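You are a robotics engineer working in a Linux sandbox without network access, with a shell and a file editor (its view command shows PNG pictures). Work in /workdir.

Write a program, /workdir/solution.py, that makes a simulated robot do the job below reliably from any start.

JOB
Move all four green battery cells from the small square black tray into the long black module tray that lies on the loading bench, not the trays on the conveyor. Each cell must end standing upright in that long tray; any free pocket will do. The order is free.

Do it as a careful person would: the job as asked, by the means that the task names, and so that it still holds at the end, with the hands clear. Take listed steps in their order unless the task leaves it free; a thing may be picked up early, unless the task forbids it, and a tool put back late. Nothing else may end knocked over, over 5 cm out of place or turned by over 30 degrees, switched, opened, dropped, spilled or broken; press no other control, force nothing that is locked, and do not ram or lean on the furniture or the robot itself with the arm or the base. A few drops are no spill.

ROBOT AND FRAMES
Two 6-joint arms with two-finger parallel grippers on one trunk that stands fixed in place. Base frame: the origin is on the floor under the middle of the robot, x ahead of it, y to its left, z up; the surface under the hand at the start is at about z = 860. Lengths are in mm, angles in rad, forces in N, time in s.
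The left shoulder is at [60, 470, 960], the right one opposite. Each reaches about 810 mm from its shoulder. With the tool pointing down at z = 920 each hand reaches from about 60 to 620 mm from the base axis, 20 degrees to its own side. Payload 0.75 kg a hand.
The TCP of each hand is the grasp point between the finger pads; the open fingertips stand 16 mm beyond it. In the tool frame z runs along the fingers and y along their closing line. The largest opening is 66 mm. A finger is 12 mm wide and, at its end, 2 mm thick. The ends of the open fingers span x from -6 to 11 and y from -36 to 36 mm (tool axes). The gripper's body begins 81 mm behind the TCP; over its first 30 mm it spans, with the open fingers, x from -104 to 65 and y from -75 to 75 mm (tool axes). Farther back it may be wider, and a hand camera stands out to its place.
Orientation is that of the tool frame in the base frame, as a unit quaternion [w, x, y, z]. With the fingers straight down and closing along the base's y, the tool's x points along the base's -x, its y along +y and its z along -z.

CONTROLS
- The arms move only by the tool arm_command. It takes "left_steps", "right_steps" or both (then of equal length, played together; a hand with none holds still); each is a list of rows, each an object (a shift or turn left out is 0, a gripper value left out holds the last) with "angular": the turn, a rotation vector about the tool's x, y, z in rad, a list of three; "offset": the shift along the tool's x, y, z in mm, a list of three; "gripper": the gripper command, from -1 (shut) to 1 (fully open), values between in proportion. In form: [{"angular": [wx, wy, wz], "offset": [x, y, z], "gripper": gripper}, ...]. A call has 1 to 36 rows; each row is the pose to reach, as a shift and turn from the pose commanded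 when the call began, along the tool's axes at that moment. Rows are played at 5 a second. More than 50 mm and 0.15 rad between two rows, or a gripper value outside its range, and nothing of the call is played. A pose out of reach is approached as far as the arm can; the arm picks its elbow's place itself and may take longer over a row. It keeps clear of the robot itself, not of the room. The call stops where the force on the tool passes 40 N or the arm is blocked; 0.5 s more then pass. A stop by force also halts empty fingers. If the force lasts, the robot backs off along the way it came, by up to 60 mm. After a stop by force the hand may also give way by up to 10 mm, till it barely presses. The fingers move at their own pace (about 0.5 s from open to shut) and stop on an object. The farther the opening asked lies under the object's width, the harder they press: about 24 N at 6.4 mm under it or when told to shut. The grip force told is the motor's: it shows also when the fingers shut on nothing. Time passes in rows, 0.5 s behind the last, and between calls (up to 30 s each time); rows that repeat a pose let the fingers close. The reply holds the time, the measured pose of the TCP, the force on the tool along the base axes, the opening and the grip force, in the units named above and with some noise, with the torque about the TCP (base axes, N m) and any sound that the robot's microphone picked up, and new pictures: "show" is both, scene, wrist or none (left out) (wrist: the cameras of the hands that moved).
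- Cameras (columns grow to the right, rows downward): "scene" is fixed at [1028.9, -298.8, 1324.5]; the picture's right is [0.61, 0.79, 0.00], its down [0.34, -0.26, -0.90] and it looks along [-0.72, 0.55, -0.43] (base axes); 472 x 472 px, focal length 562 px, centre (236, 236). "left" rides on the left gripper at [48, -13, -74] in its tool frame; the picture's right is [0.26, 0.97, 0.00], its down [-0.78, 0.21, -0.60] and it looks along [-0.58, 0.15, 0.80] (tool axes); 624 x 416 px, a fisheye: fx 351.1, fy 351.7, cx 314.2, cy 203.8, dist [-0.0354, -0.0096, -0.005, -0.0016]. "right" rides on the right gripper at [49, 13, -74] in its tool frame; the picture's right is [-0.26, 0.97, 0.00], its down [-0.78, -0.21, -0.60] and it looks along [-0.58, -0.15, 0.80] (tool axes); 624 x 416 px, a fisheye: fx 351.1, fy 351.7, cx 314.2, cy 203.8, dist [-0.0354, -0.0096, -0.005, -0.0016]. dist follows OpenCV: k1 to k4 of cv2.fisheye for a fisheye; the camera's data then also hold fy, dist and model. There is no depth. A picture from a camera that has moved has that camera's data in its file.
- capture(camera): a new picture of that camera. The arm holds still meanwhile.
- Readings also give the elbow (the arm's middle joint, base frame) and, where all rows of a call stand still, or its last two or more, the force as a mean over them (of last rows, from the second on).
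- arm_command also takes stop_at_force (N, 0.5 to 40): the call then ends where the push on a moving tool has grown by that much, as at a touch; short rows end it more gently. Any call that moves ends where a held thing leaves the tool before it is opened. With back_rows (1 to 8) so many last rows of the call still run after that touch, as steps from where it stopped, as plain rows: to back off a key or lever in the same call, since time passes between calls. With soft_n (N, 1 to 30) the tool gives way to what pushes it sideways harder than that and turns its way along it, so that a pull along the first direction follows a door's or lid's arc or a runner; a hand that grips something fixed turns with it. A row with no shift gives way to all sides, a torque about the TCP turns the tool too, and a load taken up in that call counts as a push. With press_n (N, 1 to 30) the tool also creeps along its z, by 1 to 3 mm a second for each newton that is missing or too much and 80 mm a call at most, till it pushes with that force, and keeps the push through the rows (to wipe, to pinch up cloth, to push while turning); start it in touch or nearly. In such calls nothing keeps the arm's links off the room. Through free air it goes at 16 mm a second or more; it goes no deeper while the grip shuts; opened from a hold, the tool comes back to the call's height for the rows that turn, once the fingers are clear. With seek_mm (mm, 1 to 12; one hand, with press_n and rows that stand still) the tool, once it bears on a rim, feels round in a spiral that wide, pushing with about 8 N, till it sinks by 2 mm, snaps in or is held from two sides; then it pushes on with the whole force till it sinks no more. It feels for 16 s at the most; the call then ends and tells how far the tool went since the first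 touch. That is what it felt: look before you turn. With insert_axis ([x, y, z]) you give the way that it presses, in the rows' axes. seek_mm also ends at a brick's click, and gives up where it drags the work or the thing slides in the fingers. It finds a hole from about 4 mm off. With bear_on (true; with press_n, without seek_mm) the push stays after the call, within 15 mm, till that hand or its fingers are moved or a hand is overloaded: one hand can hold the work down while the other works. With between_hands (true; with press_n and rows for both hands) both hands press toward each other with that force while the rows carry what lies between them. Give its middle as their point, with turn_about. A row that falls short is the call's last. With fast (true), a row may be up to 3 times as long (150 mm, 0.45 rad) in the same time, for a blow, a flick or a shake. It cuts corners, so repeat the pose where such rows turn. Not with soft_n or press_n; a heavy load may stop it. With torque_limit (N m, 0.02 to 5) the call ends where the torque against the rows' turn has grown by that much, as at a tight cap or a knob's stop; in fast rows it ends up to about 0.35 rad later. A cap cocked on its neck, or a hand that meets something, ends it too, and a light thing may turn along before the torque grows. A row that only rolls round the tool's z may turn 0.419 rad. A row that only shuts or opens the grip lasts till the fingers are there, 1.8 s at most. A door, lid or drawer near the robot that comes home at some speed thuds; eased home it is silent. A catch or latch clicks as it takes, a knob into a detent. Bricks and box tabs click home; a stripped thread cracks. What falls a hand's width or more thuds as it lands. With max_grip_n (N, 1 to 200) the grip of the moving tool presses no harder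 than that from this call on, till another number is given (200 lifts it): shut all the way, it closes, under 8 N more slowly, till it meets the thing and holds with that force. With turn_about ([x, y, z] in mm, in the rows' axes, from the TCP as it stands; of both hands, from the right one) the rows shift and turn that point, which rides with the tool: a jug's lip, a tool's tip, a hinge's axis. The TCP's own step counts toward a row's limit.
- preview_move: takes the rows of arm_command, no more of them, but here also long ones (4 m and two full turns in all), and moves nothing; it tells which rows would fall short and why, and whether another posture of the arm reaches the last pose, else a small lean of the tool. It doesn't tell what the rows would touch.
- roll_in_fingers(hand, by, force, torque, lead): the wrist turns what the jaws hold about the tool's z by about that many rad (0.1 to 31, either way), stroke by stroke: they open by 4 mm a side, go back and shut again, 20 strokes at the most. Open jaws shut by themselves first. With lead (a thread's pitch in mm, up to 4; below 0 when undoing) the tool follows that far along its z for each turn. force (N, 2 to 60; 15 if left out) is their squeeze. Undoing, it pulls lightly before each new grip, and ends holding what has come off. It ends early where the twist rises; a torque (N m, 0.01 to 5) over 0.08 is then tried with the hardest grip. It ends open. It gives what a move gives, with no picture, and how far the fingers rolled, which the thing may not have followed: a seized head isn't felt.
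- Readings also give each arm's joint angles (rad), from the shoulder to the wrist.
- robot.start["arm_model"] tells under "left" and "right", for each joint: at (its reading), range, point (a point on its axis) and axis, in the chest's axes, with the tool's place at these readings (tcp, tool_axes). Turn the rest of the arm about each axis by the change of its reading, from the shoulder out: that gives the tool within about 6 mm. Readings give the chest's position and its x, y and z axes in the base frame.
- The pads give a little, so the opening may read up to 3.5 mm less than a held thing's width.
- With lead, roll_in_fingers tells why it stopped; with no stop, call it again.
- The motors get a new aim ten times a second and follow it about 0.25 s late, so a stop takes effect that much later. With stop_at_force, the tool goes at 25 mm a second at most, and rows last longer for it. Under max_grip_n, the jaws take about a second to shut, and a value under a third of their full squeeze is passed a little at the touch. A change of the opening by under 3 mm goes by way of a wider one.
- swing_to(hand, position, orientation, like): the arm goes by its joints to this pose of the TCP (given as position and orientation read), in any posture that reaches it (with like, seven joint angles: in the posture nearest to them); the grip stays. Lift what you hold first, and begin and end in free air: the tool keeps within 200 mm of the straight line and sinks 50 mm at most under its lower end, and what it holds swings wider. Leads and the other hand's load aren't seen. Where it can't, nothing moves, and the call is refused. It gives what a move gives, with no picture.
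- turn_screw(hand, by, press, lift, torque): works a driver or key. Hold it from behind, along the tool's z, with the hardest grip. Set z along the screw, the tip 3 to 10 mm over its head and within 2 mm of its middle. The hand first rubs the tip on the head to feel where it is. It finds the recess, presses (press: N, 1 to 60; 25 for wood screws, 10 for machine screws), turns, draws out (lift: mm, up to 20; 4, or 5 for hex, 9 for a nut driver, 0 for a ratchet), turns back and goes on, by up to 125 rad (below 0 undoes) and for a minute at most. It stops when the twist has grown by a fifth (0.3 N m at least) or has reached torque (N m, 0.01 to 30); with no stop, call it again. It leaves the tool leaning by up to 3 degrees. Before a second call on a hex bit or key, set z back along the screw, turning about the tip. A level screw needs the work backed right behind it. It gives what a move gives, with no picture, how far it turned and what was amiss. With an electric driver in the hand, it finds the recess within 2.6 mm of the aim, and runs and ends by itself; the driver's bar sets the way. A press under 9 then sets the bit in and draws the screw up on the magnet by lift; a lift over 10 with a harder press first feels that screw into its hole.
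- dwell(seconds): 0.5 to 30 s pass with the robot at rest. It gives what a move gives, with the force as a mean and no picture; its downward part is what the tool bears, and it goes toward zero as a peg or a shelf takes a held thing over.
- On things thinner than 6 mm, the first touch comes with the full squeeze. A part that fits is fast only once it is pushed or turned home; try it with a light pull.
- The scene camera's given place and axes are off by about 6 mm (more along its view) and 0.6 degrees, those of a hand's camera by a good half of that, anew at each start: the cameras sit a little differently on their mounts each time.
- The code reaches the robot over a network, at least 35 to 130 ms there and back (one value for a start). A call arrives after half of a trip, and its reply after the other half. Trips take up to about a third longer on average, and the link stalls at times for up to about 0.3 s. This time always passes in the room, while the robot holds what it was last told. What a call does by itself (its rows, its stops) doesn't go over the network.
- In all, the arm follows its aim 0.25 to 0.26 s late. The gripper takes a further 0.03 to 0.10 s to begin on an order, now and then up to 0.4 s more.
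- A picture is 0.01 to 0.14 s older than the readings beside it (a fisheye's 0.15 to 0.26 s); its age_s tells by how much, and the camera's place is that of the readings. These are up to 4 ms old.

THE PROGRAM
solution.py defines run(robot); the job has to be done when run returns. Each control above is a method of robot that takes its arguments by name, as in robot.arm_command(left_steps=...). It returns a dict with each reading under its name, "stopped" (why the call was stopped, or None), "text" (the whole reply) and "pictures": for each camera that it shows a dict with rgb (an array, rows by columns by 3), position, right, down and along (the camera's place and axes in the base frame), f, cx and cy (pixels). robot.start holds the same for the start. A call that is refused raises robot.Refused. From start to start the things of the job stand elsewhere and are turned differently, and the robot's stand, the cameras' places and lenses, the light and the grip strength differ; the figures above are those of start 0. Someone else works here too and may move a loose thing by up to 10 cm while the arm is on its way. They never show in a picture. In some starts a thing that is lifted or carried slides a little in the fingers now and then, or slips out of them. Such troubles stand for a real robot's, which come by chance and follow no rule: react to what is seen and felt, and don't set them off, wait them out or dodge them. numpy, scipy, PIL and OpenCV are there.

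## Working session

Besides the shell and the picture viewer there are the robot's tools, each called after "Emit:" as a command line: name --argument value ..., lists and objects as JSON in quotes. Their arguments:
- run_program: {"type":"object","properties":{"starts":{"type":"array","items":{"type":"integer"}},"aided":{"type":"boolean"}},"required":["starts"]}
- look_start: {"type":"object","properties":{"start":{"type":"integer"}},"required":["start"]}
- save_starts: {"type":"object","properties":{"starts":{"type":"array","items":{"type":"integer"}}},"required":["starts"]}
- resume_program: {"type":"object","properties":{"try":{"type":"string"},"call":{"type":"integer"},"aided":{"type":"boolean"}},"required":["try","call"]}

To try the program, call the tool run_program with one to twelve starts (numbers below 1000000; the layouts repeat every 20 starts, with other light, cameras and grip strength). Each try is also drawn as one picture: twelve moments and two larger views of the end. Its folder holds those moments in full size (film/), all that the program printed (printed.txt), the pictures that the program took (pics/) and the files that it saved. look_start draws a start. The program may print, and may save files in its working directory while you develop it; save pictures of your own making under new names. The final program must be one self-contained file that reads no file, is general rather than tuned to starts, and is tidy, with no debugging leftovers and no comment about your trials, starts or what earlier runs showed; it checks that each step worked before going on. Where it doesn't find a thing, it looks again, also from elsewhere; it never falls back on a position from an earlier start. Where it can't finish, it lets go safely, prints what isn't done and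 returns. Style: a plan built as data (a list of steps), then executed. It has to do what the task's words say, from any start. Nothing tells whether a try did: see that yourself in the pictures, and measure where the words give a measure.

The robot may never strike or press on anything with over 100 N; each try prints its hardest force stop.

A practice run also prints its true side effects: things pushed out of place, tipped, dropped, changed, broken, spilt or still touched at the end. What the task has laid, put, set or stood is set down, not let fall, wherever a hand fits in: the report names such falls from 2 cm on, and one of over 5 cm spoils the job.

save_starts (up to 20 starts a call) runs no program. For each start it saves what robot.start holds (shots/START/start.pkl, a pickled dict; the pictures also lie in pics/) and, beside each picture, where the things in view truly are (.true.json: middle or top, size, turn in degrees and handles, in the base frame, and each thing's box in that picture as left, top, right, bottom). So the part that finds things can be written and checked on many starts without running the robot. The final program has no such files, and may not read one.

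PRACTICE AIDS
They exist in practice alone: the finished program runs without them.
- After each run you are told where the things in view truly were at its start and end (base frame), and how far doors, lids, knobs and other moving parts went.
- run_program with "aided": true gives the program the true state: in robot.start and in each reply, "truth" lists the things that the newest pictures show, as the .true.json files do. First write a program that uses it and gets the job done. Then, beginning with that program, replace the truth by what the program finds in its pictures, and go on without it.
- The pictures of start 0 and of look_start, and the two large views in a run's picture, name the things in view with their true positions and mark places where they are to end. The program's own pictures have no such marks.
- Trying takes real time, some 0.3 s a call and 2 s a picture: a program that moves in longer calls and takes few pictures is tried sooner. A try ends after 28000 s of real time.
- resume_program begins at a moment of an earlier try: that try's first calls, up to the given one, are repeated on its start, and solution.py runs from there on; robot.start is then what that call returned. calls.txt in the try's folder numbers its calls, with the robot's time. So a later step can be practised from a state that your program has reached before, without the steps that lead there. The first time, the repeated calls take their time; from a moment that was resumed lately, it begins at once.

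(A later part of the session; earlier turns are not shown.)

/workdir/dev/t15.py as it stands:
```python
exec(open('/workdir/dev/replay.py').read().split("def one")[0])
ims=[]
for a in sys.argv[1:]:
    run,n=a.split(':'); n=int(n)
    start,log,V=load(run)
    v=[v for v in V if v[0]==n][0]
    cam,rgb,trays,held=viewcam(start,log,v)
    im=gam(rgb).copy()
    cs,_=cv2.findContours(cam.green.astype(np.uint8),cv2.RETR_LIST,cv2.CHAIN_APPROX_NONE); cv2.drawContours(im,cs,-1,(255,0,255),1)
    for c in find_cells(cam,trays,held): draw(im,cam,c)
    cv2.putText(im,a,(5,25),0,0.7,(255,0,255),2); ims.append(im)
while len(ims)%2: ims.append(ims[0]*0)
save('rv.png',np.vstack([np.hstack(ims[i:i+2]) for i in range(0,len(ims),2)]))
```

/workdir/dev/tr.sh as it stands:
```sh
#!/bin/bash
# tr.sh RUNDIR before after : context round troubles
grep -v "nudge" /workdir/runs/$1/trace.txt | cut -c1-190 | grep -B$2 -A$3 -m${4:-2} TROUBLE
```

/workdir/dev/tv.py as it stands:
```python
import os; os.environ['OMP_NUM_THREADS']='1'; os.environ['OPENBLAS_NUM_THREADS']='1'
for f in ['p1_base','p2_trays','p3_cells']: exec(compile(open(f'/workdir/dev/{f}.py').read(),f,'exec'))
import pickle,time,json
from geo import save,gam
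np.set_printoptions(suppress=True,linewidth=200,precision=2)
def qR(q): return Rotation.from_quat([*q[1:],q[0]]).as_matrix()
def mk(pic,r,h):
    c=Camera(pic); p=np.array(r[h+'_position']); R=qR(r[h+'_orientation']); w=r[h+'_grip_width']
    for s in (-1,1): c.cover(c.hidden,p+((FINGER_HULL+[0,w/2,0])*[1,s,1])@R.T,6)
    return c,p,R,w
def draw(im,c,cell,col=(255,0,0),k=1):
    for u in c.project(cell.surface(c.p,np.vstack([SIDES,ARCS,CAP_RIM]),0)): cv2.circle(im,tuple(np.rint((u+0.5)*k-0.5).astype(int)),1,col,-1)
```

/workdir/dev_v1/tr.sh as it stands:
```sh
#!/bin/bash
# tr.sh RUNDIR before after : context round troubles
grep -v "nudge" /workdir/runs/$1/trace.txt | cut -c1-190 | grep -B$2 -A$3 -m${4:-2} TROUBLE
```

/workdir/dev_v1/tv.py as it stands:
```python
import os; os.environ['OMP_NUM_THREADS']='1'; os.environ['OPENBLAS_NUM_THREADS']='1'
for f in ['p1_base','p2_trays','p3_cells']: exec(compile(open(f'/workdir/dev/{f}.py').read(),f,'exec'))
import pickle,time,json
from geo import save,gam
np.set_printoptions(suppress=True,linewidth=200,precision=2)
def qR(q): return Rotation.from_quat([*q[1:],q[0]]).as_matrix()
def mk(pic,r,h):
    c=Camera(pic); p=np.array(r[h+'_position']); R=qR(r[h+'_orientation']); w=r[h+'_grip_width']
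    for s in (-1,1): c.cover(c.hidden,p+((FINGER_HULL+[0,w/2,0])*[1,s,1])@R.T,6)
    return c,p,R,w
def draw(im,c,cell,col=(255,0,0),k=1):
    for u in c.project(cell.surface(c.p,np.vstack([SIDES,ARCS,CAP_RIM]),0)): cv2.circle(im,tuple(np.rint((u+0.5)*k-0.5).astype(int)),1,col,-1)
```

View /workdir/pics/rv.png

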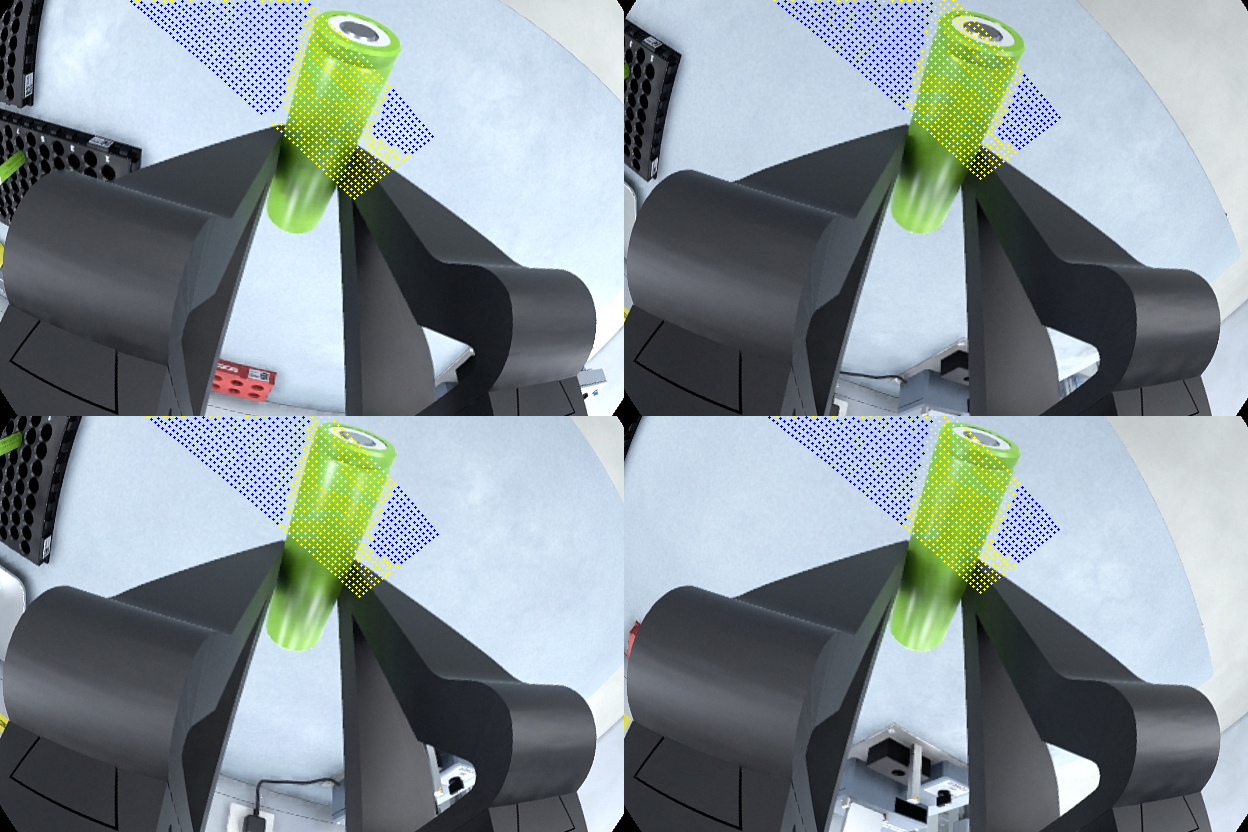

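```bash
cd /workdir/dev; ./tr.sh 012_start1 12 8 4 | cut -c1-170 | tail -62; echo ------; ./tr.sh 012_start4 12 3 3 | tail -36
```

```text
    cells
  move #50 r t 75.8 [ 494.5 -201.1 1000. ] err [ 3.1 -1.9 -3.9] rot [-0.4  0.3 -0.1] lean 0 F [25.5, 16.4, 6.6]
  move #51 r t 77.0 [ 494.5 -201.1  955.7] err [ 0.3 -1.7 -0.6] rot [-0.2  0.1 -0.1] lean 0 F [24.4, 14.6, 2.8]
INSERT
  look #52 r 25 {'long': [521.0, -16.0]} rise -1.2 [-2.3  1.4  0. ] held [-0.2  0.5  4.6] [0.4 0.2] 0.80
    foot [-1.7 -2.1 34. ]
    cells
  move #53 r t 79.9 [ 494.8 -199.9  933.7] err [-0.8  1.1  6.5] rot [ 0.3 -0.4 -0.2] lean 0 F [1.9, 1.0, 4.9]
  look #54 r 19 {'long': [520.0, -16.0]} rise -1.3 [-2.4  1.4  0. ] held [-0.5  0.1  4.3] [0.4 0.3] 0.80
    foot [ 0.3  1.6 18.1]
  look #69 r 19 {} rise -1.3 [-2.4  1.4  0. ] held [-2.2 -1.1  4.9] [1.8 1.8] 0.69
!! TROUBLE the pocket is no longer where it was
PLAN
EXECUTE
LIFT
  move #70 r t 102.8 [ 493.5 -200.4  932.1] err [-2.9 -1.1 -9.7] rot [-0.6  1.3 -0.2] lean 1 F [-1.7, -1.3, -9.5]
  move #71 r t 104.6 [ 490.6 -201.5 1000. ] err [-0.7 -0.6 -0.7] rot [ 0.  -0.  -0.1] lean 1 F [-8.7, -5.5, -10.2]
  look #72 r 39 {'long': [519.0, -18.0]} rise -1.0 [-2.6  1.7  0. ] held [-0.5 -0.   4.9] [-0.4  0.5] 0.76
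CARRY
  move #73 r t 106.8 [ 499.2 -147.4 1010. ] err [ 0.4 -1.6  6.6] rot [ 0.2 -0.6 -0. ] lean 0 F [-23.5, -18.2, -11.5]
--
    cells [ 352.2 -138.5  898.5] 1.00/0.67; [237.2 -17.8 898.5] 1.00/0.79;
  move #107 r t 151.9 [ 439.5 -233.1 1060. ] err [ 0.7 -1.9 -0.4] rot [ 0.2  0.7 -0.2] lean 0 F [-16.5, -10.8, -9.8]
  look #108 r 63 {'long': [521.0, -19.0], 'square': [303.0, -81.0]} rise -1.6 [-2.5  1.2  0. ]
    cells
  move #109 r t 155.4 [ 272.6 -129.6 1060. ] err [ 0.3  1.6 -0.6] rot [-0.3 -1.2 -0.1] lean 0 F [9.8, 17.5, 6.5]
  look #110 r 138 {'long': [522.0, -14.0], 'square': [305.0, -78.0]} rise -2.0 [-2.5  1.3  0. ]
    cells [ 352.2 -137.9  898.5] 1.00/0.76; [ 325.1 -159.3  898.5] 1.00/0.54;
EXECUTE
FIND [ 325.1 -159.3  898.5]
  move #112 r t 159.7 [ 298.6 -190.4 1020. ] err [0.6 0.3 1.2] rot [0.1 0.4 0.4] lean 0 F [11.0, 13.8, 4.7]
  look #113 r 131 {'long': [520.0, -14.0], 'square': [304.0, -79.0]} rise -2.2 [-2.5  1.2  0. ]
    cells [ 495.6 -125.8  898.5] 1.00/0.76;
!! TROUBLE no cell to be moved is near [ 325. -159.  899.]
PLAN
SURVEY
  move #116 r t 163.4 [ 290.1 -200.4 1060. ] err [-0.8 -2.8 -3.1] rot [-0.3 -0.  -0.1] lean 0 F [1.8, -1.2, -9.8]
  look #117 r 126 {'long': [521.0, -15.0], 'square': [304.0, -79.0]} rise -2.6 [-2.6  1.1  0. ]
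    cells [ 496.  -126.8  898.5] 1.00/0.65; [ 351.5 -140.   898.5] 1.00/0.56;
  move #118 r t 166.1 [ 288.5 -135.8 1060. ] err [-1.8 -0.1  0.8] rot [-0.1  0.2 -0.2] lean 0 F [-9.4, -15.1, -8.5]
  look #119 r 151 {'long': [522.0, -15.0], 'square': [305.0, -78.0]} rise -2.1 [-2.5  1.2  0. ]
    cells [ 351.9 -138.   898.5] 1.00/0.78;
  move #120 r t 168.5 [ 253.2  -74.4 1060. ] err [ 1.  -0.3  1.7] rot [-0.1 -0.2 -0.2] lean 0 F [-7.7, -17.5, -9.7]
  look #121 r 136 {'long': [523.0, -15.0], 'square': [306.0, -77.0]} rise -1.9 [-2.5  1.3  0. ]
    cells [ 352.5 -138.   898.5] 1.00/0.82; [238.  -16.7 898.5] 1.00/0.77; [ 498.2 -126.8  898.5] 1.00/0.76;
  move #122 r t 171.1 [ 274.9 -126.2 1060. ] err [-0.7  2.1 -0.2] rot [0.4 0.  0.4] lean 0 F [10.0, 17.6, 7.3]
  look #123 r 143 {'long': [522.0, -15.0], 'square': [305.0, -78.0]} rise -2.0 [-2.5  1.2  0. ]
    cells [ 352.2 -137.8  898.5] 1.00/0.77; [ 324.7 -159.4  898.5] 1.00/0.48;
EXECUTE
FIND [ 324.7 -159.4  898.5]
  move #125 r t 175.2 [ 298.2 -190.6 1020. ] err [2.5 0.8 0.7] rot [-0.1 -0.2 -0. ] lean 0 F [10.8, 13.1, 4.5]
  look #126 r 128 {'long': [521.0, -14.0], 'square': [304.0, -79.0]} rise -2.5 [-2.5  1.2  0. ]
    cells [ 495.7 -126.   898.5] 1.00/0.71;
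!! TROUBLE no cell to be moved is near [ 325. -159.  899.]
PLAN
SURVEY
  move #129 r t 179.0 [ 290.1 -200.4 1060. ] err [-2.2  0.3 -5. ] rot [0.  0.3 0.2] lean 0 F [1.5, -1.1, -8.7]
  look #130 r 135 {'long': [521.0, -15.0], 'square': [304.0, -78.0]} rise -2.3 [-2.6  1.2  0. ]
    cells [ 495.6 -126.9  898.5] 1.00/0.77;
  move #131 r t 181.6 [ 288.6 -135.7 1060. ] err [-0.1 -1.7  0.6] rot [-0.1 -0.2  0.1] lean 0 F [-8.7, -14.2, -8.8]
  look #132 r 152 {'long': [522.0, -15.0], 'square': [305.0, -78.0]} rise -2.1 [-2.5  1.2  0. ]
    cells [ 352.  -138.4  898.5] 1.00/0.73;
------
SURVEY
  move #30 r t 46.6 [ 355.3 -277.7 1060. ] err [1.6 1.8 1.5] rot [ 0.7 -0.3 -0.1] lean 0 F [12.5, 9.1, 3.9]
--
    foot [ 6.4 -0.5 31.1]
    cells
  move #135 r t 198.2 [ 531.1 -298.   958.4] err [ 0.3 -0.7 -9.2] rot [-0.4  1.   0. ] lean 2 F [25.0, 8.5, 2.0]
  look #136 r 36 {'long': [519.0, -138.0]} rise 4.0 [ 0.7 -1.3  0. ] held [-0.3 -0.2 16.5] [-2.1 -1.1] 0.62
    foot [-2.8  0.4 10.6]
  look #167 r 26 {'long': [520.0, -138.0]} rise 4.2 [ 0.8 -1.3  0. ] held [ 0.7 -0.   6.1] [14.6  1.1] 0.85
    foot [ 4.2 -1.1 -3.2]
  move #168 r t 243.0 [ 539.7 -297.6  939.3] err [ -0.2  -1.2 -12. ] rot [-0.   0.5  0. ] lean 15 F [-24.5, -7.1, 1.3]
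  look #169 r 22 {'long': [518.0, -138.0]} rise 3.3 [ 0.9 -1.3  0. ] held [ 0.3 -0.3  6. ] [17.6  0.7] 0.88
    foot [ 1.9 -1.6  0.2]
  look #171 r 24 {'long': [518.0, -138.0]} rise 2.2 [ 0.5 -1.4 -0.1] held [ 0.5 -0.3  5.5] [20.7  0.9] 0.82
    foot [ 1.2 -1.  -1.5]
!! TROUBLE the right arm cannot reach [ 540. -297.  938.]
PLAN
EXECUTE
LIFT
--
    foot [ 1.3 -1.6  7.1]
  look #236 r 29 {'long': [519.0, -138.0]} rise 3.9 [ 0.7 -1.2 -0.1] held [-0.7 -0.1 19.6] [ 0.1 -0.2] 0.71
    foot [  0.1  -0.1 -12.9]
RELEASE
  move #238 r t 345.8 [ 531.  -299.2 1000. ] err [-1.3 -0.4 -2.7] rot [-0.1  0.3  0. ] lean 3 F [-0.1, -0.2, -8.5]
  move #239 r t 346.7 [ 495.3 -311.1 1010. ] err [1.  0.  2.8] rot [ 0.1 -0.7  0.2] lean 0 F [20.0, 8.3, 3.0]
  look #240 r 53 {'long': [519.0, -139.0]} rise 4.2 [ 0.8 -1.4 -0.1]
    cells [ 530.1 -300.   898.5] 1.00/0.77; [ 469.5 -249.   898.5] 1.00/0.83; [ 477.6 -323.   898.5] 1.00/0.71;
FIND [ 477.6 -247.   898.5]
  move #242 r t 351.4 [ 441.6 -266.3 1020. ] err [-1.2  1.   1.6] rot [ 0.  -0.3 -0.4] lean 0 F [18.5, 9.5, 5.2]
  look #243 r 88 {'long': [517.0, -141.0], 'square': [310.0, -138.0]} rise 4.3 [ 0.4 -1.3 -0.1]
    cells [ 476.3 -324.9  898.5] 1.00/0.81; [ 467.6 -250.8  898.5] 1.00/0.76; [ 528.4 -301.6  898.5] 1.00/0.76;
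!! TROUBLE no cell to be moved is near [ 478. -247.  899.]
PLAN
SURVEY
  move #246 r t 356.9 [ 262.2 -469.4 1060. ] err [ 1.1 -0.7  4.3] rot [ 0.1 -1.   0.2] lean 0 F [11.5, 1.7, 6.1]
```

```bash
cd /workdir/dev; ./tr.sh 012_start5 8 1 6 | cut -c1-170 | tail -58
```

```text
TEST DROP at [ 384.5  227.9 1001.5] 0.17989715415671167
!! TROUBLE test drop
PLAN
--
  move #151 l t 219.7 [ 510.9  280.3 1000. ] err [-2.1  1.3 -8.1] rot [ 0.3  0.8 -0.1] lean 1 F [-0.1, 0.1, -8.8]
  move #152 l t 220.7 [ 471.5  299.4 1010. ] err [ 1.8 -0.7  3.7] rot [-0.  -0.6  0.1] lean 0 F [17.1, -7.3, 5.1]
  look #153 l 56 {'long': [512.0, 151.0]} rise -3.8 [-0.6  1.2 -0. ]
    cells [464.6 236.7 898.5] 1.00/0.77; [504.9 286.9 898.5] 1.00/0.79; [463.4 335.  898.5] 1.00/0.72;
FIND [230.5  87.1 898.5]
  move #155 l t 226.7 [ 213.8  124.5 1020. ] err [-2.   0.1 -2.3] rot [ 0.5 -0.5  0.1] lean 0 F [-5.0, 12.8, -5.9]
  look #156 l 79 {'square': [306.0, 154.0], 'long': [513.0, 154.0]} rise -4.6 [-0.4  1.2 -0. ]
    cells [466.5 239.3 898.5] 1.00/0.79;
!! TROUBLE no cell to be moved is near [230.  87. 898.]
PLAN
--
  move #167 l t 241.2 [ 270.5  198.6 1060. ] err [ 0.3  3.1 -1. ] rot [0.2 0.2 0.2] lean 0 F [-8.1, 10.4, -7.7]
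  look #168 l 140 {'long': [512.0, 153.0], 'square': [306.0, 154.0]} rise -4.3 [-0.4  1.2 -0. ]
    cells [464.1 337.9 898.5] 1.00/0.88; [379.8 239.4 898.5] 1.00/0.86;
EXECUTE
FIND [379.8 239.4 898.5]
  move #170 l t 245.5 [ 346.7  263.3 1020. ] err [-0.5 -3.1  0.9] rot [-0.2  0.4 -0.6] lean 0 F [0.9, -1.9, 7.2]
  look #171 l 120 {'long': [512.0, 152.0], 'square': [306.0, 153.0]} rise -4.4 [-0.4  1.1 -0. ]
    cells [465.  237.6 898.5] 1.00/0.86; [505.3 288.4 898.5] 1.00/0.79;
!! TROUBLE no cell to be moved is near [380. 239. 898.]
PLAN
--
  move #182 l t 259.0 [ 270.5  198.9 1060. ] err [-1.9  1.6 -0.9] rot [ 0.5 -0.2 -0.2] lean 0 F [-6.8, 10.9, -8.2]
  look #183 l 137 {'long': [512.0, 153.0], 'square': [306.0, 154.0]} rise -4.5 [-0.4  1.1 -0. ]
    cells [463.9 338.1 898.5] 1.00/0.86; [379.9 239.6 898.5] 1.00/0.82;
EXECUTE
FIND [379.9 239.6 898.5]
  move #185 l t 263.3 [ 346.7  263.5 1020. ] err [-0.6 -1.9  1.2] rot [-0.4  0.3 -0.2] lean 0 F [0.0, -0.5, 6.6]
  look #186 l 131 {'long': [512.0, 152.0], 'square': [306.0, 153.0]} rise -4.3 [-0.4  1.1 -0. ]
    cells [465.  237.7 898.5] 1.00/0.85; [505.2 288.6 898.5] 1.00/0.83;
!! TROUBLE no cell to be moved is near [380. 240. 898.]
PLAN
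--
  move #197 l t 276.1 [ 270.4  198.6 1060. ] err [-1.6  1.2 -2.3] rot [0.4 0.4 0.3] lean 0 F [-7.5, 9.6, -6.3]
  look #198 l 136 {'long': [512.0, 153.0], 'square': [306.0, 154.0]} rise -4.4 [-0.4  1.2 -0. ]
    cells [464.3 338.1 898.5] 1.00/0.87; [380.  239.5 898.5] 1.00/0.85;
EXECUTE
FIND [380.  239.5 898.5]
  move #200 l t 280.4 [ 346.8  263.4 1020. ] err [-1.2 -2.   2.7] rot [-0.1 -0.2 -0.3] lean 0 F [1.2, -1.5, 6.5]
  look #201 l 119 {'long': [512.0, 152.0], 'square': [306.0, 153.0]} rise -4.3 [-0.4  1.1 -0. ]
    cells [464.8 237.4 898.5] 1.00/0.86; [504.9 288.2 898.5] 1.00/0.82;
!! TROUBLE no cell to be moved is near [380. 240. 898.]
PLAN
--
GRASP
  move #211 l t 292.7 [ 389.3  227.2 1000. ] err [-0.9  0.3 -2. ] rot [ 0.2  0.1 -0.2] lean 0 F [-10.2, 8.8, -2.4]
  move #212 l t 293.8 [389.3 227.2 960.9] err [ 1.  -1.6  1.8] rot [-0.2 -0.3  0. ] lean 0 F [0.5, -1.7, 5.2]
  look #213 l 93 {'long': [512.0, 152.0], 'square': [305.0, 152.0]} rise -4.5 [-0.4  1.1 -0. ]
    cells [464.1 236.8 898.5] 1.00/0.82; [463.2 336.  898.5] 1.00/0.86; [379.2 237.4 898.5] 1.00/0.55;
  move #214 l t 297.0 [385.6 229.7 917.9] err [-0.3 -0.6  0.7] rot [ 0.1 -0.   0. ] lean 0 F [1.0, -0.8, 6.8]
  look #215 l 49 {'long': [512.0, 151.0], 'square': [306.0, 152.0]} rise -4.2 [-0.5  1.1 -0. ]
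    cells [464.5 237.  898.5] 1.00/0.82; [464.9 337.8 898.5] 1.00/0.74;
!! TROUBLE the cell is no longer where it was
  move #217 l t 301.4 [ 385.3  229.6 1000. ] err [-0.4  2.  -5. ] rot [-0.1  0.4 -0.1] lean 0 F [1.0, 0.3, -8.8]
```

```bash
cd /workdir/dev; export OMP_NUM_THREADS=1 OPENBLAS_NUM_THREADS=1; python3 t15.py 012_start1:113 012_start1:69 012_start5:156 012_start5:171 012_start5:215 012_start4:167; grep -A22 "look #54 " ../runs/012_start1/trace.txt | cut -c1-120;  grep -A34 "look #136 " ../runs/012_start4/trace.txt | cut -c1-120
```

```text
  look #54 r 19 {'long': [520.0, -16.0]} rise -1.3 [-2.4  1.4  0. ] held [-0.5  0.1  4.3] [0.4 0.3] 0.80
    foot [ 0.3  1.6 18.1]
   nudge #55 [-0.7 -1.3 -2.2] -> [ 0.3  1.5 16.7] Fz 6.1
   nudge #56 [-0.7 -1.2 -2.2] -> [-0.8  1.2 13.5] Fz 5.5
   nudge #57 [ 0.2 -0.9 -2.2] -> [-0.1 -0.4 12. ] Fz 4.9
   nudge #58 [-0.4  0.3 -2.2] -> [ 0.6 -0.4 10.9] Fz 6.1
   nudge #59 [-0.9  0.4 -2.2] -> [-1.2 -0.2  7. ] Fz 6.5
   nudge #60 [ 0.5  0.1 -2.2] -> [1.6 0.  3.6] Fz 5.4
   nudge #61 [-1.7 -0.  -2.2] -> [-1.8  0.  -0.5] Fz 3.7
   nudge #62 [ 1.  -0.  -2.2] -> [ 0.2  0.2 -0.9] Fz 3.6
   nudge #63 [-0.6 -0.2 -2.2] -> [-0.9  0.3 -4.7] Fz 5.1
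   nudge #64 [ 0.2 -0.2 -2.2] -> [-0.6  0.2 -5.2] Fz 4.4
   nudge #65 [-0.  -0.2 -2.2] -> [-0.3  0.3 -5.6] Fz 4.4
   nudge #66 [-0.2 -0.3 -2.2] -> [-0.3  0.1 -8. ] Fz 4.6
   nudge #67 [-0.2 -0.1 -2.2] -> [ -0.8   0.3 -13.3] Fz 10.0
   nudge #68 [ 0.1 -0.2 -2.2] -> [ -0.    0.3 -13.5] Fz 11.2
  look #69 r 19 {} rise -1.3 [-2.4  1.4  0. ] held [-2.2 -1.1  4.9] [1.8 1.8] 0.69
!! TROUBLE the pocket is no longer where it was
PLAN
EXECUTE
LIFT
  move #70 r t 102.8 [ 493.5 -200.4  932.1] err [-2.9 -1.1 -9.7] rot [-0.6  1.3 -0.2] lean 1 F [-1.7, -1.3, -9.5]
  move #71 r t 104.6 [ 490.6 -201.5 1000. ] err [-0.7 -0.6 -0.7] rot [ 0.  -0.  -0.1] lean 1 F [-8.7, -5.5, -10.2]
  look #136 r 36 {'long': [519.0, -138.0]} rise 4.0 [ 0.7 -1.3  0. ] held [-0.3 -0.2 16.5] [-2.1 -1.1] 0.62
    foot [-2.8  0.4 10.6]
   nudge #137 [ 1.8 -0.3 -2.2] -> [-1.8  0.4  8.5] Fz -0.2
   nudge #138 [ 1.  -0.3 -2.2] -> [-1.4  0.4  8.8] Fz 0.3
   nudge #139 [ 0.6 -0.3 -2.2] -> [0.6 0.4 8.4] Fz 3.5
   nudge #140 [-1.  -0.3 -2.2] -> [0.1 0.5 5.3] Fz 1.8
   nudge #141 [-0.6 -0.4 -2.2] -> [0.2 0.2 5. ] Fz 4.7
   nudge #142 [-0.6 -0.1 -2.2] -> [0.3 0.3 5. ] Fz 2.4
   nudge #143 [-0.7 -0.2 -2.2] -> [ 0.3 -0.   4.8] Fz 5.7
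   nudge #144 [-0.7  0.  -2.2] -> [ 0.2 -0.1  4.7] Fz 7.8
   nudge #145 [-0.7  0.1 -2.2] -> [ 0.2 -0.1  4.7] Fz 8.3
   nudge #146 [-0.6  0.1 -2.2] -> [ 0.1 -0.2  4.7] Fz 9.5
   nudge #147 [-0.6  0.1 -2.2] -> [ 0.  -0.5  4.7] Fz 11.7
   nudge #148 [-0.5  0.4 -2.2] -> [-0.1 -0.5  4.7] Fz 9.9
   nudge #149 [-0.4  0.4 -2.2] -> [-0.1 -0.6  4.6] Fz 12.9
   nudge #150 [-0.4  0.5 -2.2] -> [ 0.2 -0.3  4.3] Fz 14.4
   nudge #151 [-0.6  0.2 -2.2] -> [-0.6 -0.2  4. ] Fz 15.7
   nudge #152 [ 0.   0.2 -2.2] -> [-0.3 -0.1  3.8] Fz 17.5
   nudge #153 [-0.2  0.1 -2.2] -> [-0.2  0.2  3.7] Fz 19.7
   nudge #154 [-0.3 -0.2 -2.2] -> [0.2 0.7 3.9] Fz 20.3
   nudge #155 [-0.6 -0.5 -2.2] -> [0.3 0.7 3.8] Fz 20.5
   nudge #156 [-0.7 -0.6 -2.2] -> [0.3 0.7 3.6] Fz 22.9
   nudge #157 [-0.7 -0.5 -2.2] -> [-0.1  0.8  3.2] Fz 24.6
   nudge #158 [-0.4 -0.7 -2.2] -> [0.3 0.9 2.9] Fz 26.9
   nudge #159 [-0.7 -0.8 -2.2] -> [-1.2  0.5 -0.1] Fz 25.3
   nudge #160 [ 0.5 -0.4 -2.2] -> [-1.8  0.6 -2.3] Fz 26.2
   nudge #161 [ 1.  -0.5 -2.2] -> [-1.3  0.1 -5.3] Fz 26.1
   nudge #162 [ 0.6 -0.1 -2.2] -> [-0.6  0.2 -7.4] Fz 25.5
   nudge #163 [-0.  -0.2 -2.2] -> [-0.5  0.2 -8.2] Fz 25.6
   nudge #164 [-0.1 -0.2 -2.2] -> [ -2.2   0.1 -11. ] Fz 24.4
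   nudge #165 [ 1.3 -0.1 -2.2] -> [ -0.1  -0.3 -11.6] Fz 24.9
   nudge #166 [-0.4  0.2 -2.2] -> [ -1.4  -0.5 -15.5] Fz 24.0
  look #167 r 26 {'long': [520.0, -138.0]} rise 4.2 [ 0.8 -1.3  0. ] held [ 0.7 -0.   6.1] [14.6  1.1] 0.85
    foot [ 4.2 -1.1 -3.2]
  move #168 r t 243.0 [ 539.7 -297.6  939.3] err [ -0.2  -1.2 -12. ] rot [-0.   0.5  0. ] lean 15 F [-24.5, -7.1, 1.3]
```

View /workdir/pics/rv.png

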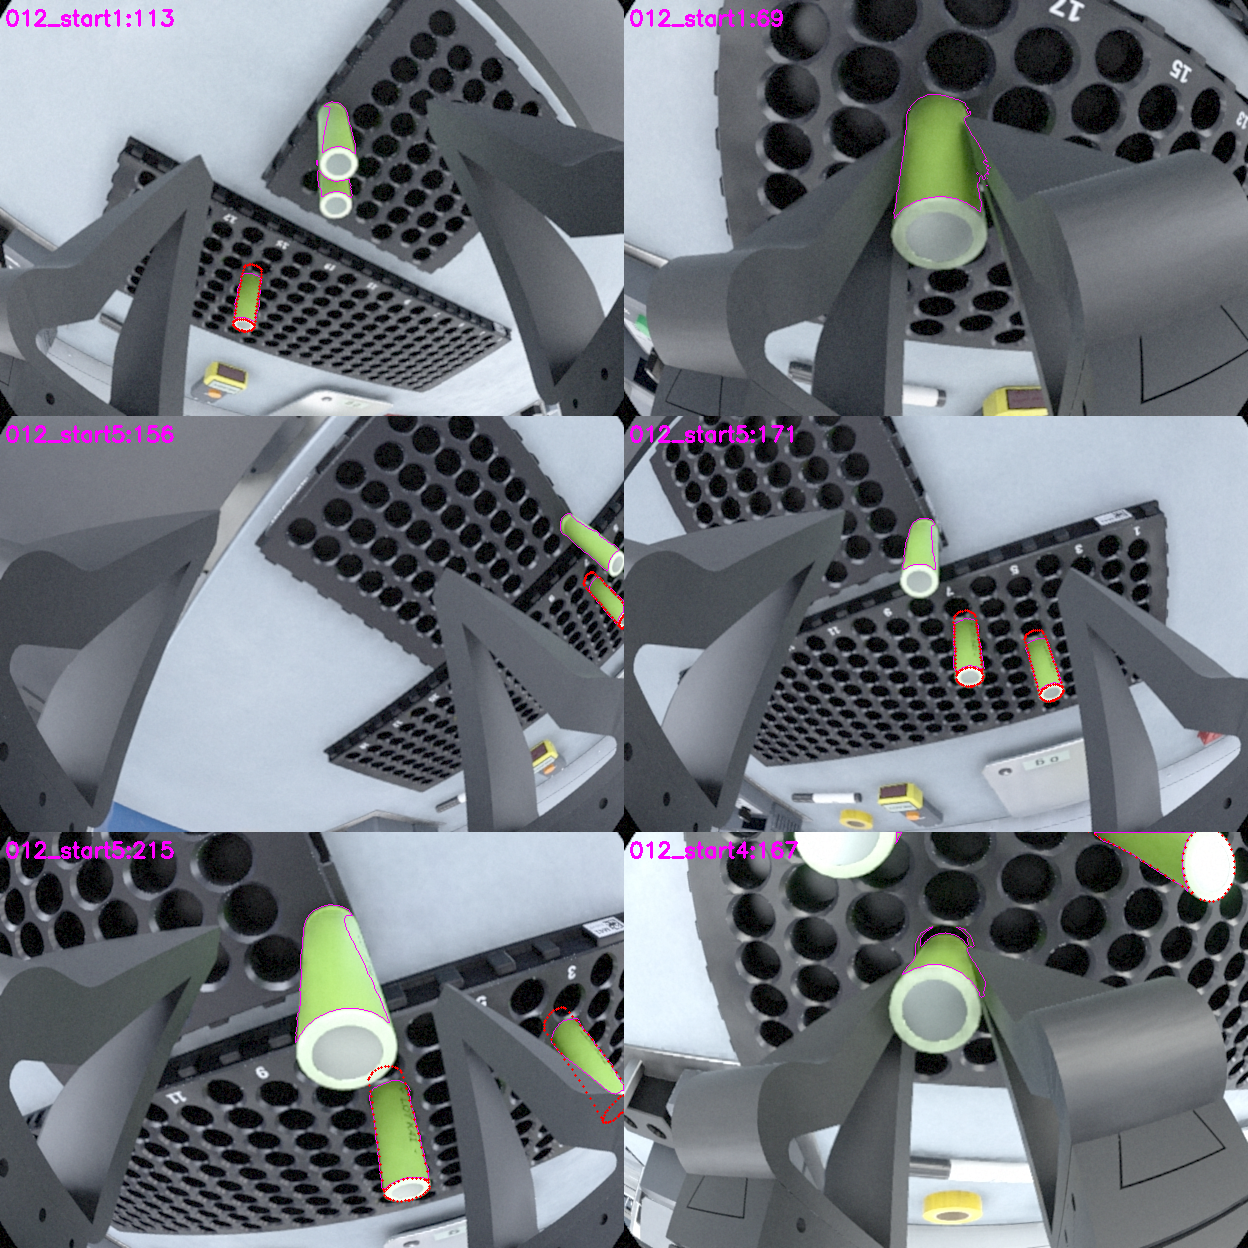

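```bash
cd /workdir/dev; export OMP_NUM_THREADS=1 OPENBLAS_NUM_THREADS=1; cat > sl.py <<'E'
# slides of the held cell per pick
import re,glob,sys,numpy as np
for a in sys.argv[1:]:
  for d in sorted(glob.glob('/workdir/runs/%s*'%a)):
    seqs=[];cur=None;step=''
    for line in open(d+'/trace.txt'):
        if re.match(r'[A-Z_]+\b',line): step=line[0]
        if line.startswith('GRASP'): cur=[]; seqs.append(cur)
        m=re.search(r'look #(\d+).*held \[(.*?)\] \[(.*?)\] (\S+)',line)
        if m and cur is not None: cur.append((step,int(m[1]),np.array(m[2].split(),float)[2],float(m[4])))
        if 'left the' in line and cur is not None: cur.append(('OUT',0,99,0))
    for s in seqs:
        if s and (max(x[2] for x in s)>9.5 or min(x[3] for x in s)<0.55): print(d.split('/')[-1],' '.join('%s%d:%.0f/%.2f'%x for x in s[:10]))
E
python3 sl.py 007 008 009 012; python3 rv.py 012_start4 134 136
```

```text
007_start0 L26:9/0.79 C28:10/0.78 I30:10/0.82 I32:10/0.82 I42:10/0.82
007_start0 L59:10/0.79 C61:10/0.80 C63:10/0.84 I65:10/0.83 I67:10/0.87 I77:10/0.83 I79:10/0.82 I89:10/0.82 I91:10/0.82 I95:10/0.83
007_start0 L129:9/0.81 C131:9/0.83 I133:10/0.85 I135:9/0.82 I139:9/0.85 I141:9/0.86 I158:9/0.79
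007_start0 L175:10/0.83 C177:10/0.89 C179:10/0.83 I181:10/0.82 I183:10/0.84 I190:10/0.82 I192:10/0.84 I201:10/0.82 I203:10/0.82 I215:10/0.77
007_start1 L22:10/0.74 C24:11/0.72 I26:10/0.75 I28:10/0.75 I36:10/0.79 I38:10/0.79 I45:10/0.76 I47:10/0.80 I53:10/0.77 I55:10/0.81
007_start1 L141:10/0.79 C143:10/0.72 C145:7/0.65 I147:6/0.63 I149:10/0.76 I153:11/0.75 I155:11/0.75 I163:10/0.75 I167:10/0.66
007_start2 L57:10/0.83 C59:10/0.82 I61:10/0.85 I63:10/0.85 I75:10/0.81
007_start2 L92:8/0.79 C94:8/0.78 I96:8/0.85 I98:10/0.80 I103:10/0.80 I105:10/0.81 I110:10/0.81 I112:10/0.80 I126:10/0.81
007_start2 L143:10/0.81 C145:12/0.83 C147:12/0.79 I149:12/0.81 I151:12/0.82 I160:12/0.76 I162:12/0.78 I166:12/0.78 I168:12/0.78 I184:12/0.77
007_start3 L115:10/0.75 C117:10/0.79 C119:9/0.76 I121:9/0.80 I123:9/0.80 I130:9/0.81 I132:9/0.80 I142:9/0.80 I144:9/0.80 I155:9/0.74
007_start3 L172:12/0.79 C174:12/0.72 I176:12/0.77 I178:12/0.80 I193:12/0.78
007_start4 L130:11/0.72 C132:13/0.77 C134:13/0.76 I136:14/0.73 I138:13/0.75 I151:13/0.74
007_start5 L28:10/0.77 C30:10/0.83 I32:10/0.81 I34:10/0.81 I46:10/0.82
007_start5 L63:10/0.77 C65:10/0.85 I67:10/0.84 I69:10/0.86 I75:10/0.85 I77:10/0.85 I90:10/0.81
007_start5 L107:11/0.77 C109:11/0.74 I111:10/0.77 I113:11/0.76 I129:11/0.71
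008_start10 L24:10/0.78 C26:10/0.82 I28:10/0.85 I30:10/0.83 I38:10/0.85 I40:10/0.83 I47:10/0.81 I49:10/0.83 I60:10/0.85 I62:10/0.85
008_start10 L124:10/0.78 C126:10/0.83 I128:9/0.85 I130:10/0.86 L148:0/0.82 C150:1/0.80 C152:1/0.80 I154:1/0.80 I156:1/0.80 I169:1/0.81
008_start11 L27:10/0.73 C29:10/0.78 I31:9/0.80 I33:9/0.80 I44:10/0.77 I46:10/0.79 I59:10/0.77 I61:10/0.76 I65:9/0.79 I67:10/0.79
008_start11 L150:10/0.77 C152:9/0.75 I154:9/0.81 I156:9/0.79 I168:8/0.71
008_start11 L283:10/0.79 C285:10/0.77 I287:10/0.81 I289:10/0.79 I302:10/0.76
008_start12 L25:10/0.81 C27:10/0.75 I29:10/0.75 I31:10/0.80 I43:10/0.66
008_start12 L60:9/0.85 C62:10/0.80 I64:10/0.82 I66:9/0.82 I72:9/0.82 I74:9/0.82 I87:9/0.77
008_start12 L107:8/0.76 C109:10/0.74 C111:10/0.73 I113:9/0.80 I115:10/0.81 I133:10/0.74
008_start13 L26:9/0.74 C28:9/0.76 I30:9/0.77 I32:9/0.77 I39:9/0.79 I41:9/0.81 I49:9/0.79 I51:9/0.75 I57:10/0.82 I59:9/0.79
008_start13 L91:9/0.75 C93:9/0.76 C95:10/0.75 I97:10/0.80 I99:9/0.78 I112:9/0.76
008_start13 L131:13/0.80 C133:13/0.80 C135:13/0.81 I137:13/0.80 I139:12/0.83 I140:12/0.81 I142:12/0.81 I156:15/0.79
008_start13 L173:9/0.76 C175:10/0.79 C177:10/0.82 C179:10/0.81 I181:10/0.80 I183:10/0.84 I196:9/0.82 I198:9/0.78 I205:10/0.82 I207:10/0.82
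008_start14 L25:16/0.81 C27:18/0.77 I29:18/0.76 I31:18/0.77 I42:18/0.77 I44:18/0.81 I59:18/0.79
008_start14 L122:9/0.84 C124:9/0.86 I126:10/0.83 I128:10/0.85 I139:10/0.86
008_start14 L156:16/0.82 C158:16/0.81 I160:16/0.83 I162:16/0.81 I178:15/0.77
008_start15 OUT0:99/0.00
008_start15 L41:10/0.76 C43:12/0.83 I45:12/0.82 I47:12/0.83 I60:14/0.72
008_start15 L112:10/0.72 C114:9/0.77 I116:10/0.82 I118:10/0.83 I129:10/0.83 I131:10/0.83 I144:9/0.77
008_start15 L163:10/0.77 C165:11/0.81 I167:10/0.81 I169:10/0.83 I179:10/0.83 I181:10/0.82 I197:10/0.79
008_start16 L22:28/0.83 C24:31/0.83 I26:31/0.85 I28:32/0.86 I29:31/0.86 I31:32/0.87 I39:31/0.87 I41:31/0.87 I50:32/0.86 I52:31/0.87
008_start17 L71:10/0.73 C73:10/0.77 C75:11/0.73 I77:10/0.76 I79:10/0.76 I87:10/0.75 I89:10/0.74 I102:10/0.76
008_start17 L119:13/0.70 C121:13/0.75 C123:11/0.73 I125:14/0.74 I127:14/0.76 I142:14/0.69
008_start17 L159:18/0.71 C161:18/0.75 I163:18/0.74 I165:18/0.74 I175:18/0.73
008_start6 L63:10/0.79 C65:10/0.82 I67:10/0.81 I69:10/0.81 I80:10/0.78
008_start6 L142:15/0.64 C144:14/0.62 I146:10/0.76 I148:10/0.81 I157:10/0.79 I159:9/0.80 I166:10/0.76
008_start7 L64:9/0.83 C66:10/0.84 I68:9/0.84 I70:9/0.87 I77:9/0.87 I79:9/0.87 I89:9/0.86 I91:9/0.87 I98:9/0.87 I100:10/0.87
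008_start7 L147:9/0.81 C149:8/0.76 C151:10/0.78 I153:10/0.79 I155:8/0.79 I167:8/0.75
008_start7 L184:10/0.85 C186:10/0.77 C188:11/0.80 I190:9/0.78 I192:10/0.82 I207:10/0.71
008_start8 L24:12/0.79 C26:12/0.78 I28:12/0.82 I30:12/0.80 I42:12/0.77
008_start8 L61:9/0.78 C63:10/0.80 I65:10/0.82 I67:10/0.81 I79:9/0.77
008_start8 L98:11/0.80 C100:11/0.80 I102:11/0.82 I104:11/0.82 I117:10/0.81
008_start8 L134:10/0.82 C136:8/0.76 C138:9/0.82 C140:9/0.80 C142:9/0.79 I144:9/0.78 I146:9/0.77 I157:9/0.75
008_start9 L76:9/0.82 C78:11/0.86 I80:11/0.86 I82:11/0.81 I88:11/0.80 I90:11/0.81 I97:11/0.81 I99:11/0.82 I105:11/0.81 I107:11/0.82
008_start9 L229:9/0.75 C231:9/0.73 C233:9/0.71 L234:10/0.73 C236:9/0.72 L237:7/0.70 C239:9/0.73 L240:10/0.73 C242:10/0.73 L243:9/0.71
009_start20 L178:12/0.75 C180:12/0.82 I183:12/0.82 I185:12/0.80 I202:13/0.77
009_start22 L101:35/0.79 C105:36/0.79 I109:36/0.81 I111:35/0.80 I124:35/0.75
009_start24 L74:14/0.73 C76:16/0.73 C79:15/0.73 C82:16/0.71 C85:16/0.70 L86:16/0.70 C89:15/0.75 C92:15/0.69 C95:15/0.70 C98:16/0.75
009_start9 L66:10/0.79 C68:10/0.81 C70:9/0.80 C72:9/0.82 C74:10/0.82 L75:10/0.81 C77:9/0.83 C79:10/0.83 C81:9/0.82 C83:10/0.82
012_start0 L203:2/0.74 S206:3/0.74 S208:2/0.73 S210:3/0.74 S212:6/0.77 S214:6/0.79 L215:6/0.79 S217:7/0.82 OUT0:99/0.00
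012_start0 L250:2/0.80 L251:2/0.80 S254:4/0.80 S256:3/0.83 S258:5/0.83 S260:6/0.86 S262:6/0.86 L263:6/0.86 S265:6/0.86 S267:6/0.86
012_start2 L128:9/0.70 C130:10/0.67 I133:9/0.69 I135:9/0.69 I153:-5/0.54 I155:-1/0.80 I161:2/0.60 I163:-2/0.83 I165:-4/0.83 I179:-4/0.81
012_start2 L310:15/0.85 C313:15/0.81 I316:15/0.82 I318:16/0.81 I331:15/0.81
012_start4 L128:16/0.66 C131:19/0.67 I134:23/0.64 I136:16/0.62 I167:6/0.85 I169:6/0.88 I171:6/0.82 L174:6/0.79 S176:-16/0.51 S179:3/0.63
012_start4 L212:12/0.71 C215:14/0.65 I218:16/0.70 I220:20/0.83 I236:20/0.71
012_start4 L269:3/0.88 S271:4/0.89 S273:3/0.89 S275:4/0.89 L276:4/0.88 S278:4/0.89 S280:6/0.89 S282:6/0.89 L283:5/0.89 S285:5/0.89
```

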